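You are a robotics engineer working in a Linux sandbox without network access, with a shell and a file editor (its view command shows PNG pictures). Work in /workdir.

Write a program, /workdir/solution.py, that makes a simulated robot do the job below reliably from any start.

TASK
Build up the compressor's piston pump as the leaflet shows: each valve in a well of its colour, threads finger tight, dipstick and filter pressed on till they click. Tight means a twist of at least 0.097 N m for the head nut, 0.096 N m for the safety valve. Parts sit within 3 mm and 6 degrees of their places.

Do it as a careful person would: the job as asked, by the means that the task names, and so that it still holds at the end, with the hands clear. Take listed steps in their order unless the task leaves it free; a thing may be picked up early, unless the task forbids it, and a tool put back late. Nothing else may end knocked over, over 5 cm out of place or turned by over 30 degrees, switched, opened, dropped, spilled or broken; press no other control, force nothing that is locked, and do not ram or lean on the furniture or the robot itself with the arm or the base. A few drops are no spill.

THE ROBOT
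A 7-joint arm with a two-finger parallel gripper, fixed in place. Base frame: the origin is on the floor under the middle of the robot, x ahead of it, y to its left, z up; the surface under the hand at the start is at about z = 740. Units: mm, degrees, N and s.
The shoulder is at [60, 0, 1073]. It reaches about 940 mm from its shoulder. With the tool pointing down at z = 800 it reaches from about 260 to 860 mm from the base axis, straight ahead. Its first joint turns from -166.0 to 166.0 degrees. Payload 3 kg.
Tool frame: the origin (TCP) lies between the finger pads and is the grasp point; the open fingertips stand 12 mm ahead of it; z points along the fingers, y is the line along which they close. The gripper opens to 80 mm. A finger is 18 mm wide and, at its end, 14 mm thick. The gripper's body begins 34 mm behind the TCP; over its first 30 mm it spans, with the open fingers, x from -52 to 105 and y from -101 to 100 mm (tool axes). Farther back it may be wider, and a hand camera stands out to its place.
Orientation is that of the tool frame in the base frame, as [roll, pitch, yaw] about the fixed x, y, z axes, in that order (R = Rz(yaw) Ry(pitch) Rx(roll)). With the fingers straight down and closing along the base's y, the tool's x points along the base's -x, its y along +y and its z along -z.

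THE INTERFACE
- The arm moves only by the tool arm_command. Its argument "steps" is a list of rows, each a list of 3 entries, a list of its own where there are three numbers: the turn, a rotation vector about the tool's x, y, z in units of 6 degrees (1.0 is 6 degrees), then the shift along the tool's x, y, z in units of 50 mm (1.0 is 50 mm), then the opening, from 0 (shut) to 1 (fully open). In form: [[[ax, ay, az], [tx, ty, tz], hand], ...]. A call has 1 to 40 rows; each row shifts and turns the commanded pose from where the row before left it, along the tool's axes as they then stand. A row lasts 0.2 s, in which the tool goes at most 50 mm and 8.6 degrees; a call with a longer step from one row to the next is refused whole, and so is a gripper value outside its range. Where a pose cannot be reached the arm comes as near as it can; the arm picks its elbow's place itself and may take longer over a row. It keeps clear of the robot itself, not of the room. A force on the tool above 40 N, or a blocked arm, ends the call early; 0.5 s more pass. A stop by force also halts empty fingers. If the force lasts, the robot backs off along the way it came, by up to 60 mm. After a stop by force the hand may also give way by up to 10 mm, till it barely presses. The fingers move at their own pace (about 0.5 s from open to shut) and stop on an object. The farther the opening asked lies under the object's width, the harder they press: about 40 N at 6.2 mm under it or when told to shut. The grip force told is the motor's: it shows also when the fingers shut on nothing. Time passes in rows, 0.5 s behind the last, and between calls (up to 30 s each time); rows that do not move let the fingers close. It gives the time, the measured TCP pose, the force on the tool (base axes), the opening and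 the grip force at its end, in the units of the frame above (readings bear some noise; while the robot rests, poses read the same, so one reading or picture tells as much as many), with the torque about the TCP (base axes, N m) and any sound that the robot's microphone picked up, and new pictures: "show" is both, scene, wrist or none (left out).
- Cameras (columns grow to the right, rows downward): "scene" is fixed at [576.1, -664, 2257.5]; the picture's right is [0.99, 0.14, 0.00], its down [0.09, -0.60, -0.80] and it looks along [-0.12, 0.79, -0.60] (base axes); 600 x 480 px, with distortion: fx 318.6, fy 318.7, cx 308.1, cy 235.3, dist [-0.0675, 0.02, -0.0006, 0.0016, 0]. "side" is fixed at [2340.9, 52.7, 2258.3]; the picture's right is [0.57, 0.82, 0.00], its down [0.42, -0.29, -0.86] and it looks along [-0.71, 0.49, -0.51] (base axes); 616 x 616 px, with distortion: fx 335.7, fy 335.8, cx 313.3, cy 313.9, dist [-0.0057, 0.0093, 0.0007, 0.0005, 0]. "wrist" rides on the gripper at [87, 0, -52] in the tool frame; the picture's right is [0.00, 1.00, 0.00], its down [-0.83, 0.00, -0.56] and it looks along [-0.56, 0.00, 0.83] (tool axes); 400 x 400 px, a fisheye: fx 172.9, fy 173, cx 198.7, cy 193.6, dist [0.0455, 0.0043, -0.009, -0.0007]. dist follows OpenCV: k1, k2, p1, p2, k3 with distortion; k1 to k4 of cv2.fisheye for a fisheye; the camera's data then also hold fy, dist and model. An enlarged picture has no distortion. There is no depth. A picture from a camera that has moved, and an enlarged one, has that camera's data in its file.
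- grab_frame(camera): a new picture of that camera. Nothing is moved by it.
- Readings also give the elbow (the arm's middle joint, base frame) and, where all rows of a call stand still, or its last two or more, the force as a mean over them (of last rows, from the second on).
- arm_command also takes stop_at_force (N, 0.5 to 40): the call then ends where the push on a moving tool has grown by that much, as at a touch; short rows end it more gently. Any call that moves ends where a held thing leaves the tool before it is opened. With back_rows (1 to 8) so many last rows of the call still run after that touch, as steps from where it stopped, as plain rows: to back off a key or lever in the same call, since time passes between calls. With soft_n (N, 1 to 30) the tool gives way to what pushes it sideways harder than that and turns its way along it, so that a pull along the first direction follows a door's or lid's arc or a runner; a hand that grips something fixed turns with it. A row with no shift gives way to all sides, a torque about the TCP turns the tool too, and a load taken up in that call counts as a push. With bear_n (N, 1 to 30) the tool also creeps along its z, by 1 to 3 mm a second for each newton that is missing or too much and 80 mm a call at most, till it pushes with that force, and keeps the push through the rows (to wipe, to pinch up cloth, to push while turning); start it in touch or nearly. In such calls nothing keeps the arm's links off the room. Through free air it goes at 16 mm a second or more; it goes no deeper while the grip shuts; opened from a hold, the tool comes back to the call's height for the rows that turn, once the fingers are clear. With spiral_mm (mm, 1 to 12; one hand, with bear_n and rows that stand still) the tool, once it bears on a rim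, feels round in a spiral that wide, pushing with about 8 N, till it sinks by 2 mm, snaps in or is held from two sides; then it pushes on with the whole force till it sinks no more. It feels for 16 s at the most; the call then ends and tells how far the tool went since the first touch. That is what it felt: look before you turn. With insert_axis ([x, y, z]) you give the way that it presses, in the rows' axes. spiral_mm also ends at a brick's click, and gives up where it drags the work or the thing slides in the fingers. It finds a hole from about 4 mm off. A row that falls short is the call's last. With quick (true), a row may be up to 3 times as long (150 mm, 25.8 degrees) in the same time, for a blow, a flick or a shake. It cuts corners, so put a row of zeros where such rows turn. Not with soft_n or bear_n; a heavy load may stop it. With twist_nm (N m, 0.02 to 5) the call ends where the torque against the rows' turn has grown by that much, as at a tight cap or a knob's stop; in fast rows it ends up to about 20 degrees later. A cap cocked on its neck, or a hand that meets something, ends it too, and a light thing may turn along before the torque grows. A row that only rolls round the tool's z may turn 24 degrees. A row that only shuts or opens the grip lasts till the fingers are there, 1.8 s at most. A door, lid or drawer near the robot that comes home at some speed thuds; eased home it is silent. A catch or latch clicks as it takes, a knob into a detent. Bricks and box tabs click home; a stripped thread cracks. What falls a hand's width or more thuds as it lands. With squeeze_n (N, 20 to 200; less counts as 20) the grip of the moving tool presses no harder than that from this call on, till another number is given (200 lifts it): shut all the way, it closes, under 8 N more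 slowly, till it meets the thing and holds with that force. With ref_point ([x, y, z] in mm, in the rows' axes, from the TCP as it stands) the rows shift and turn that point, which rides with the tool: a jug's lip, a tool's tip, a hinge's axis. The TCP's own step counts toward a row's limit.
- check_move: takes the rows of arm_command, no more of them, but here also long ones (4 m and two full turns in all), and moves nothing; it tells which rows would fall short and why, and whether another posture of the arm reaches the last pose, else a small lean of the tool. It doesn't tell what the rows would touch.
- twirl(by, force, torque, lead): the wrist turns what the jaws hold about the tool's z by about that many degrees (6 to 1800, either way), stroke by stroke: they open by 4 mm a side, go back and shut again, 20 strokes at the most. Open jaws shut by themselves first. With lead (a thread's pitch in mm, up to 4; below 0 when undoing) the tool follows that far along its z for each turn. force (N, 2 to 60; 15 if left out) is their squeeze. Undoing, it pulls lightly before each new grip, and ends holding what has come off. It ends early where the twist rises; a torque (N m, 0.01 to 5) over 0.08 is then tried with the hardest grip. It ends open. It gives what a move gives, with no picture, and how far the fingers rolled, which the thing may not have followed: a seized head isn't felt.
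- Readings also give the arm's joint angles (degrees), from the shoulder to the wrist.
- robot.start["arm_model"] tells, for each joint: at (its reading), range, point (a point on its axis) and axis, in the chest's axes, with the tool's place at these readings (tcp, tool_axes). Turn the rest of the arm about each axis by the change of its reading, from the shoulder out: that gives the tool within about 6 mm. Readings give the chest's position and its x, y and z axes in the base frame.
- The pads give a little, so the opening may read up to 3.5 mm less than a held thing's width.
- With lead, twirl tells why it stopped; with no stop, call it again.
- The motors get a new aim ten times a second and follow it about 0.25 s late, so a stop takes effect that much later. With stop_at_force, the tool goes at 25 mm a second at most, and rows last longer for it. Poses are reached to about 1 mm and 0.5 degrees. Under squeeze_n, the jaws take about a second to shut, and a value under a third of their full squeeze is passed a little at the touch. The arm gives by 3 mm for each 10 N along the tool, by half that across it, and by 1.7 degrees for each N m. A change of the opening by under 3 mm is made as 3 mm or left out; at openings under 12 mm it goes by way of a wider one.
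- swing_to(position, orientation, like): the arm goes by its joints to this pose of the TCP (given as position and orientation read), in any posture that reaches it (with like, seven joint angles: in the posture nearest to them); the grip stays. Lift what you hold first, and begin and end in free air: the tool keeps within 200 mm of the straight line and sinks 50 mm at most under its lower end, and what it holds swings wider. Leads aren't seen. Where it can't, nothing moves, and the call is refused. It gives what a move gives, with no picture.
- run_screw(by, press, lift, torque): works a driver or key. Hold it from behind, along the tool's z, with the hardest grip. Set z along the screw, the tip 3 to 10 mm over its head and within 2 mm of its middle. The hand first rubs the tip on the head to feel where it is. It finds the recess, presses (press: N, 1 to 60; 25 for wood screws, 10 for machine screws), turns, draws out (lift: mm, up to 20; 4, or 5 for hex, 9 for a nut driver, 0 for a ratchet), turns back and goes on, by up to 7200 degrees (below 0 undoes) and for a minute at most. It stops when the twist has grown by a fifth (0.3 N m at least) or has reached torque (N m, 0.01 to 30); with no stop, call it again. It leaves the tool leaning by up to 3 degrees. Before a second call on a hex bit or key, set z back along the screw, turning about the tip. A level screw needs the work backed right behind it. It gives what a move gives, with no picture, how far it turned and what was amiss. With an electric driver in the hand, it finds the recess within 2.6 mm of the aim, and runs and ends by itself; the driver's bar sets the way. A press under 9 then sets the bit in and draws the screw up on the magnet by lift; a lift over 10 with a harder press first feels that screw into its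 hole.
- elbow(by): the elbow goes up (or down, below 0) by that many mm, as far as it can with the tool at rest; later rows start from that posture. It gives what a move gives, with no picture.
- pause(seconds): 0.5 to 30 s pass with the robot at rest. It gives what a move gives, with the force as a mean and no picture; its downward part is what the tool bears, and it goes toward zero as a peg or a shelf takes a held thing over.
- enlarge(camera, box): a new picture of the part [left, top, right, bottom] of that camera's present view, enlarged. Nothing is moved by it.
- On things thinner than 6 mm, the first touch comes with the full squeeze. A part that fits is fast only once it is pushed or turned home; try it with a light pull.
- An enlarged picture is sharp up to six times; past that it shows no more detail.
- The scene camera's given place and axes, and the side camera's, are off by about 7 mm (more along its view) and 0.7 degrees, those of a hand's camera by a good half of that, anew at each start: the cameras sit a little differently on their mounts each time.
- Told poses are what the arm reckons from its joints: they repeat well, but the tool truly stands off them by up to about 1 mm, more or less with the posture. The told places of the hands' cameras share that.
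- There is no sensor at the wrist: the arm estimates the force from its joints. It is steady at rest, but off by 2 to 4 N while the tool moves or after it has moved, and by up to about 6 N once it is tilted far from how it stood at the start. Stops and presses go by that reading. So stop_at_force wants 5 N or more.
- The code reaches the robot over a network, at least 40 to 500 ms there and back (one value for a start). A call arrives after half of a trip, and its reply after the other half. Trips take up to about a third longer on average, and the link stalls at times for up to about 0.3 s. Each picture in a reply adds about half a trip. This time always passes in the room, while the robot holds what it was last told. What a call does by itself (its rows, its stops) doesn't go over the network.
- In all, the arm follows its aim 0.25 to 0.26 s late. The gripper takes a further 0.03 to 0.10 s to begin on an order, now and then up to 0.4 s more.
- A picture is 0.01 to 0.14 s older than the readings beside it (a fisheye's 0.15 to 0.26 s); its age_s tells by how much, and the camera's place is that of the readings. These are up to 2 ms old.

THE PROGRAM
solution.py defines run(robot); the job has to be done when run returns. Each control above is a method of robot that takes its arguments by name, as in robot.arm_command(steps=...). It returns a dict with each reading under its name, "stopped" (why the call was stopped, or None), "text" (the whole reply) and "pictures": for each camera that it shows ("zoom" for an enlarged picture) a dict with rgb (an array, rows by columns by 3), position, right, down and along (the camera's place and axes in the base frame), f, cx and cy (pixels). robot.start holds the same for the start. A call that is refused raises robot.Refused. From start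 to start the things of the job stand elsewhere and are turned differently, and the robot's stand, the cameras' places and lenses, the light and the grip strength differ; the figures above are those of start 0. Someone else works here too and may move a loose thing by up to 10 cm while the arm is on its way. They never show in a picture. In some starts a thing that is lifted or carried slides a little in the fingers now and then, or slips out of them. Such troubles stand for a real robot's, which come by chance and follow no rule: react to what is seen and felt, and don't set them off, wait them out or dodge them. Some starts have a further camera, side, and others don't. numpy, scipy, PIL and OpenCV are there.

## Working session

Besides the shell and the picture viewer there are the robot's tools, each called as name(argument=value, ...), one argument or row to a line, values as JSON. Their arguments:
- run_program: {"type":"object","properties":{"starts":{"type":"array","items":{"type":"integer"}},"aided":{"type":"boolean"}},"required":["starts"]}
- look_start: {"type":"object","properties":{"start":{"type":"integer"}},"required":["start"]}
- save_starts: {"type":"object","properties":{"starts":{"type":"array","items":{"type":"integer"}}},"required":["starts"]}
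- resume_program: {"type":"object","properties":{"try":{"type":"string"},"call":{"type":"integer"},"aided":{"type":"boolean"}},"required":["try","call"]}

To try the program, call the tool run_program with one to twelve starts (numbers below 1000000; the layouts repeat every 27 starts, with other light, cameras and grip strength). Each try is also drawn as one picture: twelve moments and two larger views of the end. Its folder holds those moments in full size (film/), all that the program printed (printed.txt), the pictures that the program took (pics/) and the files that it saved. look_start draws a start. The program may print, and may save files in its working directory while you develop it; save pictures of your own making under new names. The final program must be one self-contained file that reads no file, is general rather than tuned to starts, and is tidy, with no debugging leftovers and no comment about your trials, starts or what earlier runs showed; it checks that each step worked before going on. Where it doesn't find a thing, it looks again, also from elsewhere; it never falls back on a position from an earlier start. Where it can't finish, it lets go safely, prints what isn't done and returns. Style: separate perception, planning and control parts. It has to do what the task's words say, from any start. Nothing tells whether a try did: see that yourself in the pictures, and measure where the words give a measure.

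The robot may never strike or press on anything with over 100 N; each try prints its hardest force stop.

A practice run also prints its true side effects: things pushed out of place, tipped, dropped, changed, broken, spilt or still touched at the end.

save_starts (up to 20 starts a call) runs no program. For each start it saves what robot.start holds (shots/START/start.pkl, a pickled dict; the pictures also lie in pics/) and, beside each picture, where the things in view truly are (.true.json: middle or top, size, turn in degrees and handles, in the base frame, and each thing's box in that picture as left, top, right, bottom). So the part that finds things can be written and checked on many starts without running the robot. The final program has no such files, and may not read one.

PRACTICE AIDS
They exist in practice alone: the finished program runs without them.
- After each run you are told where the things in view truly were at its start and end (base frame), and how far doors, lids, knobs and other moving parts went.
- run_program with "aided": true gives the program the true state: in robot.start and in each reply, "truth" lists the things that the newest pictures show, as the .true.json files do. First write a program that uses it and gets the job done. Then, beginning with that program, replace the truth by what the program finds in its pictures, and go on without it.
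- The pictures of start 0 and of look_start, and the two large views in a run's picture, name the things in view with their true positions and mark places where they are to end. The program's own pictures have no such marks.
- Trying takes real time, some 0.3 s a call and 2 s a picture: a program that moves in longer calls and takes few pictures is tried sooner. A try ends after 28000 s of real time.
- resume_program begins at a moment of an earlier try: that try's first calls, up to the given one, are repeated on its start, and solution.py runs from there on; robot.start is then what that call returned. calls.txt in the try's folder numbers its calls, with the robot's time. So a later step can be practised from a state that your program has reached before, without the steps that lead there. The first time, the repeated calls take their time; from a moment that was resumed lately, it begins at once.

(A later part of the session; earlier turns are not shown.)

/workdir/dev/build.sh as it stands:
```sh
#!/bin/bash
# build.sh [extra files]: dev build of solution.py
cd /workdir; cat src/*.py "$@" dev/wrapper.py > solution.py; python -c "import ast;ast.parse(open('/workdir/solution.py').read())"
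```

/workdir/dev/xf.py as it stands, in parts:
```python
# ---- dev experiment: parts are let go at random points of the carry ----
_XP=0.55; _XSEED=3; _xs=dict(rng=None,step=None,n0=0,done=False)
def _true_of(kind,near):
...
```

```bash
cd /workdir; cat src/d_z_scene.py src/c_q_kinds.py
```

```text
@dataclass(eq=False)
class Thing(Body):
    kind: Kind

    def measure(self, pictures, reach, yaw, others, tilt=0.0):
        """Fits the thing's edges, on the level unless it may tilt. Returns pose and agreement."""
        if self.kind.period == ROUND and abs(self.pose.R[2, 2]) > 0.99:
            yaw = 0
        return locate(self, pictures, (reach, reach, tilt / 3, tilt, tilt, yaw), others, Pose(self.middle))

    def check_ends(self, pictures):
        """Turns a nut's pose over if close pictures show that its countersink is at the other end."""
        over, votes = Pose(10 * Z, turn(180 * X)), []
        for picture in pictures if self.kind is NUT_KIND else ():
            pose = refine(Body(NUT_OUTSIDE, self.pose), [picture], (0.5, 0.5, 0.5, 3, 3, 3))[0]
            for end, is_underside in ((pose, True), (pose @ over, False)):
                if unit(end.p - picture.camera.p) @ end.R[:, 2] > 0.55:
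                    pixels = picture.project(end @ np.array([circle(4.7, 0), circle(5.4, 0)]))
                    inner, outer = np.log(sample(picture.smooth, pixels) + 20)
                    votes.append(is_underside != (np.median(np.abs(inner - outer).mean(1)) > 0.13))
        is_wrong = sum(votes) > len(votes) / 2
        if is_wrong:
            self.pose = self.pose @ over
        return is_wrong


def make_out(kind, looks, views, level, near, scene):
    """How well a further thing of this kind fits these views near a point, and the thing as it fits best.

    In one view it is taken to rest at the level; in several it may also lean, or lie higher.
    """
    pictures, rated = [view.picture for view in views], []

    def rate(look, guess, tilt):
        thing, spin = Thing(kind.shape, guess, kind), 30 if look.period == 60 else max(5, 300 / look.size)
        thing.pose, agreement = thing.measure(pictures, 3, spin, scene.bodies(), tilt)
        is_possible = thing.middle[2] > level - 4.5 and not scene.rules_out(thing)
        return is_possible * agreement * likeness_in(views, look, thing.pose) * (0.9 if tilt else 1), thing, look

    for look in looks:
        def is_open(points):
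            return ((apart(points, near) < look.size / 2 + 20)
                    & ~scene.covers(points + 3 * Z, pictures[0].camera.p))
        yaws = range(0, 360, 45 if look.size < 25 else 180) if look.period == 360 else [0]
        for _, seen in views[0].spot(look, level, 1, is_open):
            frame = seen @ look.resting.inverse()
            guesses = [frame @ Pose.level((0, 0, 0), yaw) @ look.resting for yaw in yaws]
            resting = [rate(look, guess, 0) for guess in guesses]
            rated += resting
            if len(views) > 1:
                best = sorted(zip(resting, guesses), key=lambda pair: -pair[0][0])[:2]
                rated += [rate(look, settle(views, look, guess), 6) for _, guess in best]
    for _ in range(2 if rated and len(views) > 1 else 0):
        _, thing, look = max(rated, key=lambda entry: entry[0])
        rated.append(rate(look, thing.pose, 12))
    return max(rated, key=lambda entry: entry[0], default=(0.0, None))[:2]


def make_out_tumbled(kind, pictures, near, scene):
    """Like make_out, but by its edges alone, for a round thing that may lie any way up."""
    rated, middle = [], (kind.shape.low + kind.shape.high) / 2
    for tilt in (0, 20, 75, 100, 125, 155, 180):
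        for azimuth in np.linspace(0, 360, 1 + int(10 * np.sin(np.radians(tilt))), endpoint=False):
            thing = Thing(kind.shape, Pose(near, turn(tilt * heading(azimuth))) @ Pose(-middle), kind)
            thing.pose, agreement = thing.measure(pictures, 3, 0, scene.bodies(), 14)
            rated.append((0.0 if scene.rules_out(thing) else agreement - 0.2, thing))
    return max(rated, key=lambda pair: pair[0])


def block_under(valve, view, level):
    """The drilled block in which a safety valve stands, turned as a view shows it."""
    places = dots([valve.pose.p[0]], [valve.pose.p[1]], 0) + np.outer(range(0, 360, 6), Z)
    scores, rated = view.match(BLOCK_LOOK, places, level), []
    for place in places[np.argsort(-scores)[:8]]:
        guess = Body(BLOCK, Pose.level((*place[:2], level), place[2]))
        pose, agreement = refine(guess, [view.picture], (2, 2, 0, 0, 0, 3), [valve])
        rated.append((agreement * likeness_in([view], BLOCK_LOOK, pose), pose))
    return Body(BLOCK, max(rated, key=lambda pair: pair[0])[1])


class Scene:
    """What is known to be where. Its maps have the robot in their middle."""

    CELL, SIZE = 2.5, 1000

    def __init__(self):
        self.level = 740.0  # the bench's top
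        self.colour = None  # the bench's colour
        self.bench = np.zeros((self.SIZE, self.SIZE), np.uint8)  # where the bench has been seen
        self.pump = None
        self.fixtures = [Body(Shape([post(115, 0, 1200)]), Pose(SHOULDER * (1, 1, 0)))]
        self.loose, self.fitted = [], []
        self.strayed = set()  # the kinds of which a thing has fallen or been moved

    def bodies(self, without=None):
        return [body for body in self.fixtures + self.loose + self.fitted if body is not without]

    def of_kind(self, kind):
        return [thing for thing in self.loose if thing.kind is kind]

    def lacks(self, kind):
        return sum(thing.kind is kind for thing in self.loose + self.fitted) < kind.count

    def covers(self, points, eye, without=None):
        """Tells for each point whether a known body stands there, or between it and the eye."""
        return np.any([body.hides(points, eye) for body in self.bodies(without)], axis=0)

    def knows(self, thing, eye):
        """Whether a known thing of the same kind is in line with this one, as seen from the eye."""
        ray = unit(eye - thing.middle)
        return any(other.kind is thing.kind and np.linalg.norm(np.cross(other.middle - thing.middle, ray)) < 9
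                   for other in self.loose + self.fitted)

    def rules_out(self, thing):
        """Whether a thing would be within the pump's body or its valve plate, or is a known one."""
        middle = np.r_[thing.middle[:2], max(thing.middle[2], self.level + 3)]
        return (middle[2] < self.pump.pose.p[2] and self.pump.distance(middle[None])[0] < 0
                or any(part.distance(middle[None])[0] < -0.7 for part in self.fitted if part.kind is PLATE_KIND)
                or self.knows(thing, middle + Z))

    def displaced_by(self, thing):
        return [other for other in self.loose if thing.distance(other.middle[None])[0] < 0]

    def add(self, thing):
        """Takes in a thing, in place of any that were mere spots on it or that it has knocked away."""
        for other in self.displaced_by(thing):
            self.loose.remove(other)
            if thing.kind in self.strayed:
                self.strayed.add(other.kind)
        self.loose.append(thing)
        if thing.kind in GASKET_KINDS and thing.pose.tilt < 3 and abs(thing.bottom - self.level - 14) < 3:
            self.fixtures.append(Body(GASKET_REST, thing.pose))

    def forget(self, thing):
        self.loose.remove(thing)
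        self.strayed.add(thing.kind)

    def replace(self, shape, *bodies):
        """Puts these fixtures in place of those that have this shape."""
        self.fixtures = [body for body in self.fixtures if body.shape is not shape] + list(bodies)

    def room(self, points, enough, without=None):
        """The least distance from any body to any of these points, up to what is enough."""
        low, high = points.min(0) - enough, points.max(0) + enough
        return min((body.room(points, enough) for body in self.bodies(without)
                    if np.linalg.norm(body.pose.p - np.clip(body.pose.p, low, high)) < body.shape.radius),
                   default=enough)

    def cells(self, points):
        return points[:, :2] / self.CELL + self.SIZE / 2

    def map_bench(self, view):
        pixels = view.picture.centre + dots((-90, 90), (-90, 90), 0)[:, :2]
        cells = self.cells(view.picture.on_level(pixels, self.level))
        warp = cv2.getPerspectiveTransform(np.float32(pixels), np.float32(cells))
        bare = cv2.erode(np.uint8(view.bare), np.ones((5, 5)))
        self.bench |= cv2.warpPerspective(bare, warp, self.bench.shape, flags=cv2.INTER_NEAREST)


class Relief:
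    """Maps of a scene: how high things stand, each made wider by a margin, and the free bench."""

    def __init__(self, scene, without, margin=0.0):
        self.scene, self.heights = scene, np.full(scene.bench.shape, scene.level, np.float32)
        outlines = [body.pose @ solid.skin(8 if solid.is_round else np.inf)
                    for body in scene.bodies(without) for solid in body.shape.solids]
        for points in sorted(outlines, key=lambda points: points[:, 2].max()):
            hull = cv2.convexHull(np.int32(np.round(scene.cells(points))))
            cv2.fillConvexPoly(self.heights, hull, points[:, 2].max())
        is_empty = self.heights < scene.level + 0.5
        bench = cv2.morphologyEx(scene.bench | ~is_empty, cv2.MORPH_CLOSE, np.ones((35, 35)))
        self.free = cv2.distanceTransform(bench * is_empty, cv2.DIST_L2, 3) * scene.CELL
        width = 2 * round(margin / scene.CELL) + 1
        self.heights = cv2.dilate(self.heights, cv2.getStructuringElement(cv2.MORPH_ELLIPSE, (width, width)))

    def read(self, table, points):
        columns, rows = np.int32(np.clip(np.round(self.scene.cells(points)), 0, self.scene.SIZE - 1)).T
        return table[rows, columns]

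    def room(self, points):
        """How far the bare bench extends round each point."""
        return self.read(self.free, points)

    def depth(self, points):
        """How far these points have to be lifted till all are clear."""
        return np.max(self.read(self.heights, points) - points[:, 2])

# A paint's tone is how much pinker, warmer and brighter than the bench it looks, in logarithms.
PAINTS = {"shade": (0.0, 0.07, -0.5), "mint": (-0.09, -0.08, 0.7), "copper": (0.16, 0.58, 0.4),
          "wood": (0.19, 0.3, 0.1), "brass": (0.0, 0.55, 0.25), "yellow": (-0.2, 0.7, 0.5),
          "straw": (0.0, 0.3, 0.5), "blue": (0.28, -0.4, 0.2), "red": (0.63, 0.45, 0.08),
          "light": (0.21, 0.03, 0.95), "grey": (0.21, 0.03, 0.35), "dusky": (0.21, 0.02, -0.1),
          "dark": (0.21, 0.04, -1.0), "bore": (0.03, 0.4, -0.9)}
ROUND = 0.0  # the period of a thing that is the same after any turn


def dots(xs, ys, z):
    return np.array([(x, y, z) for x in xs for y in ys], float)


def circle(radius, z):
    return np.array([radius * heading(angle) + z * Z for angle in range(0, 360, 30)])


class Look:
    """How a thing looks in one posture, in a level frame on what bears it.

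    Its coats are paints, each with the points that have it; the first tells most. The points
    around it show the bench. It looks the same after a turn by period.
    """

    def __init__(self, resting, period, coats, around):
        self.resting, self.period, self.around = resting, period, around
        self.points = np.vstack([points for _, points in coats])
        self.paints = [paint for paint, points in coats for _ in points]
        self.size = np.ptp(self.points[:, :2], axis=0).max()


def look_from_above(shape, coats, resting, period):
    """The look of a shape with these coats: a paint all over, and then paints within solids."""
    body = Body(shape, resting)
    corners = resting @ shape.skin(3)
    low, high = corners.min(0), corners.max(0)
    spacing, gap = min(10, np.sqrt(np.prod((high - low)[:2]) / 90)), 3 + min(high[2] - low[2], 30) / 3
    counts = np.ceil((np.maximum(-low, high)[:2] + gap) / spacing) + 1
    points = dots(*[np.arange(-count, count + 1) * spacing for count in counts], high[2] + 1)
    for _ in range(40):
        points[:, 2] = np.maximum(points[:, 2] - body.distance(points), low[2] - 5)
    hit = body.distance(points) < 0.2
    apart = np.linalg.norm(points[:, None, :2] - corners[:, :2], axis=2).min(1)
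    around = points[~hit & (apart > gap) & (apart < gap + spacing)] * (1, 1, 0) + min(high[2] / 2, 15) * Z
    for azimuth in range(0, 360, 90):
        hit &= ~body.hides(points, 1000 * Z + 350 * heading(azimuth))
    paints = np.where(hit, coats[0], None)
    for paint, solid in coats[1:]:
        paints[hit & (solid.distance(resting.inverse() @ points) < 0.3)] = paint

    def inmost_first(has_it):
        depths = np.linalg.norm(points[has_it, None, :2] - points[~has_it, :2], axis=2).min(1)
        return points[has_it][np.argsort(-depths)]
    order = sorted(dict.fromkeys(paints[hit]), key=lambda paint: -np.sum(paints == paint)
                   * np.linalg.norm(np.multiply(PAINTS[paint], (2, 1, 0.2))) ** 2)
    return Look(resting, period, [(paint, inmost_first(paints == paint)) for paint in order], around)


@dataclass(eq=False)
class Kind:
    """A sort of thing. It has its first look at the start, and any of them after a fall."""
    name: str
    shape: Shape
    looks: list
    count: int = 1
    period: float = 360.0  # it is the same after this turn about its axis
    lies: bool = False  # it cannot be stood on the bench


def painted(name, shape, coats, tilts=(0,), count=1, period=ROUND, first=(), lies=False):
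    """A kind whose looks follow from its coats, one for each tilt at which it comes to rest."""
    looks = list(first)
    for tilt in tilts:
        axes = turn(tilt * (X if period == 360 else Y)) @ turn(30 * Z if period == 60 else 0 * Z)
        skin = Pose(axes=axes) @ shape.skin(3)
        resting = Pose(-np.r_[(skin.min(0) + skin.max(0))[:2] / 2, skin[:, 2].min()], axes)
        looks.append(look_from_above(shape, coats, resting, 360 if tilt % 180 else period))
    return Kind(name, shape, looks, count, period, lies)


def gasket_kind(name, shape, paint, openings):
    coats = [paint, *STUD_HOLES, *[("shade", opening) for opening in openings]]
    on_its_rest = look_from_above(shape, coats, Pose(14 * Z), 360)
    return painted(name, shape, coats, period=360, first=[on_its_rest])


def leaflet_look(side):
    """One lower corner of the leaflet."""
    along, rise = side * np.arange(204, 0, -25), np.array([(0, 0.53 * z, z) for z in (10, 30, 50)])
    return Look(Pose(), 360, [("grey", dots(along, [3], 6)), ("grey", rise + side * 205 * X)],
                np.vstack([dots(along, [-9], 0), *[rise + side * x * X for x in (222, 232, 242)]]))


STUD_HOLES = [("shade", post(4, -1, 27, x, y)) for x, y in STUDS]
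PUMP_KIND = Kind("pump", PUMP, [look_from_above(PUMP, [
    "grey", ("dark", block(140, 68, -47, -7)), ("red", block(224, 90, -100, -47.5)),
    ("dark", block(34, 62, -100, -40, x=-92)), ("dark", post(5.9, -60, -50, OIL_HOLE[0])),
    ("light", block(134, 58, -2, 50))], Pose(DECK_HEIGHT * Z), 360)])
LEAFLET_KIND = Kind("leaflet", LEAFLET, [leaflet_look(1), leaflet_look(-1)])
BLOCK_LOOK = look_from_above(BLOCK, ["wood"], Pose(), 360)
COPPER_KIND = gasket_kind("copper gasket", COPPER_GASKET, "copper", [post(17.7, -1, 3, x) for x in (-20, 20)])
MINT_KIND = gasket_kind("head gasket", HEAD_GASKET, "mint", [block(67, 22, -1, 3, y=y) for y in (-12.7, 12.7)])
GASKET_KINDS = [COPPER_KIND, MINT_KIND]
PLATE_KIND = painted("valve plate", VALVE_PLATE, [
    "light", *STUD_HOLES, *[("blue" if y > 0 else "red", mark) for x, y in WELLS
                            for mark in (post(11, 4, 11, x, y), block(10, 12, 9, 11, 1.9 * x, y))]],
    (0, 180), period=360)
HEAD_KIND = painted("cylinder head", HEAD, [
    "light", *STUD_HOLES, ("bore", post(5, 30, 60, BOSS)), ("bore", post(4, 30, 60, SPIGOT))],
    (0, 90, -90, 127, -127), period=360)
VALVE_KINDS = {colour: painted(f"{colour} valve", VALVE, [
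    "light", (colour, post(9, 6.3, 14)), ("light", post(2.5, 13, 14))], (0, 101, 180), count=2)
    for colour in ("blue", "red")}
NUT_KIND = painted("head nut", NUT, ["brass", ("bore", post(3.6, -1, 11))], (0, 90, 180), count=4, period=60)
SAFETY_KIND = painted("safety valve", SAFETY_VALVE, ["brass", ("red", post(4, 38.4, 45))], (0, 90), period=60, first=[
    Look(Pose(31 * Z), ROUND, [("brass", np.outer(range(66, 44, -2), Z)), ("brass", circle(6, 50)),
                               ("red", circle(1.5, 74)), ("wood", circle(18, 40))], circle(55, 30))], lies=True)
DIPSTICK_KIND = painted("dipstick", DIPSTICK, ["yellow", ("light", post(3, -40, -11.5))], (95, 0), lies=True)
BASE_KIND = painted("filter base", FILTER_BASE, ["dark"], (0, 180))
ELEMENT_KIND = painted("filter element", ELEMENT, [
    "light", ("straw", post(19, 2, 20)), ("bore", post(10.3, -1, 23))], (0, 90))
COVER_KIND = painted("filter cover", COVER, [
    "dark", ("dusky", post(26, 27, 29)), ("light", post(16, 27, 29)), ("dusky", post(11.8, 27, 29))],
    (0, 90, 180))
BENCH_KINDS = [LEAFLET_KIND, COPPER_KIND, MINT_KIND, PLATE_KIND, HEAD_KIND, SAFETY_KIND, COVER_KIND,
               BASE_KIND, ELEMENT_KIND, DIPSTICK_KIND, *VALVE_KINDS.values(), NUT_KIND]
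```

```bash
cd /workdir; head -20 dev/lib.py; dev/build.sh; cd dev; timeout 570 python plan.py 0 1 2 3 4 5 7 8 9 10 11 12
```

```text
"offline helpers: the program's code plus old logs as Pictures"
import sys,glob,pickle
sys.path.insert(0,'/workdir/dev')
import tools
from tools import loadrun,mont,R_of
import numpy as np
np.set_printoptions(precision=2,suppress=True,linewidth=200)
tag=lambda *a,**k:None
for f in sorted(glob.glob('/workdir/src/*.py')): exec(compile(open(f).read(),f,'exec'))
_th=np.arctan2(.5626,.8267)
NOM=Pose([86.45,0,-52.7],np.array([[0,1,0],[-np.cos(_th),0,-np.sin(_th)],[-np.sin(_th),0,np.cos(_th)]]).T)
def told(p):
    R=np.array([p['right'],p['down'],p['along']]).T; u,_,v=np.linalg.svd(R); return Pose(p['position'],u@v)
def old(p,mount=NOM,opening=None,nom=NOM):
    q=Picture(p,told(p)@nom.inverse(),mount,p.get('opening',80) if opening is None else opening); q.tag=p.get('tag'); return q
def show(pic,bodies=(),k=2,others=(),col=(255,0,255)):
    im=cv2.resize(pic.rgb,None,fx=k,fy=k,interpolation=cv2.INTER_CUBIC)
    for b in bodies:
        s=Sight(pic,b,[o for o in list(bodies)+list(others) if o is not b])
        for u,v in pic.project(b.pose@s.edges[:,:3]):
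0 49s (19) [nut r667 6 c0 t0] dipstick:95
1 89s (17) [valve r832 12 c1 t0] [nut r671 6 c2 t0] [nut r478 18 c6 t0NOWAY] dipstick:85
2 49s (16) [valve r802 0 c5 t0] dipstick:95 plate:12 head:12
3 48s (19) [valve r818 6 c1 t0] dipstick:90
4 75s (23) [nut r843 18 c2 t0] [nut r570 18 c2 t0] dipstick:90
5 51s (16) [valve r822 12 c0 t0] dipstick:95
7 40s (15) [base r610 6 c0 t0] dipstick:90
8 58s (18) [dipstick r603 126 c5 t94] [nut r676 24 c0 t0] dipstick:95
9 76s (15) [dipstick r542 126 c5 t94] [plate r711 0 c5 t0] dipstick:90
10 44s (15) [base r673 6 c0 t0] dipstick:95 valve:7
11 35s (15) dipstick:90
12 78s (15) [valve r513 18 c3 t0] [base r668 6 c0 t0] dipstick:90NOWAY
```

```bash
cd /workdir; diff -r src_old9 src | head -70; ps aux | grep -c "plan.py"
```

```text
diff -r src_old9/f_control.py src/f_control.py
110c110
<         """Goes up to where the arm may swing; by its joints if it cannot go straight."""
---
>         """Goes up to where the arm may swing."""
113c113
<             stopped = self.follow(way[:2], rest=2)
---
>             self.follow(way[:2], rest=2)
115,116d114
<             if stopped == FELL_SHORT and self.pose.p[2] < ALOFT - 70:
<                 self.swing_by(bearing(self.pose.p - SHOULDER))
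120,124d117
<     def swing_by(self, angle):
<         """Swings to an easy pose at this bearing."""
<         via = polar_pose(angle, 520, ALOFT + 50, EASY_TWIST)
<         self.swing_to(via, self.kinematics.posture(via))
< 
145c138,139
<                 self.swing_by(angle)
---
>                 via = polar_pose(angle, 520, ALOFT + 50, EASY_TWIST)
>                 self.swing_to(via, self.kinematics.posture(via))
diff -r src_old9/h_hand.py src/h_hand.py
140a141,146
>     def set_down_here(self):
>         """Lowers the held part till it touches whatever is under it, and lets go."""
>         height = Body(self.part.shape, self.arm.pose @ self.held).bottom - self.scene.level
>         self.arm.follow([self.arm.pose.shifted(-height * Z)], step=5, rest=1, stop_at_force=8)
>         self.let_go(5.5)
> 
diff -r src_old9/i_job.py src/i_job.py
176c176,178
<         for action in (lambda: self.hand.part and self.put_down(self.steps[0]), self.arm.rise):
---
>         hand = self.hand
>         for action in (lambda: hand.part and self.put_down(self.steps[0]),
>                        lambda: hand.part and hand.set_down_here(), self.arm.rise):
187c189
<     except (Trouble, Unfinished) as trouble:
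---
>     except (Trouble, Unfinished, robot.Refused) as trouble:
1
```

```bash
cd /workdir; sed -i 's/_XSEED=3/_XSEED=4/' dev/xf.py; dev/build.sh dev/xf.py; grep -n "_XSEED=" solution.py; cat dev/dg.sh
```

```text
2475:_XP=0.55; _XSEED=4; _xs=dict(rng=None,step=None,n0=0,done=False)
#!/bin/bash
# dg.sh RUN.START from to : diag lines between call numbers
r=${1%.*}; s=${1#*.}; awk -v a=${2:-0} -v b=${3:-99999} '{n=substr($1,2)+0} n>=a&&n<=b' /workdir/runs/${r}_start$s/diag.txt | cut -c1-${W:-170}
```

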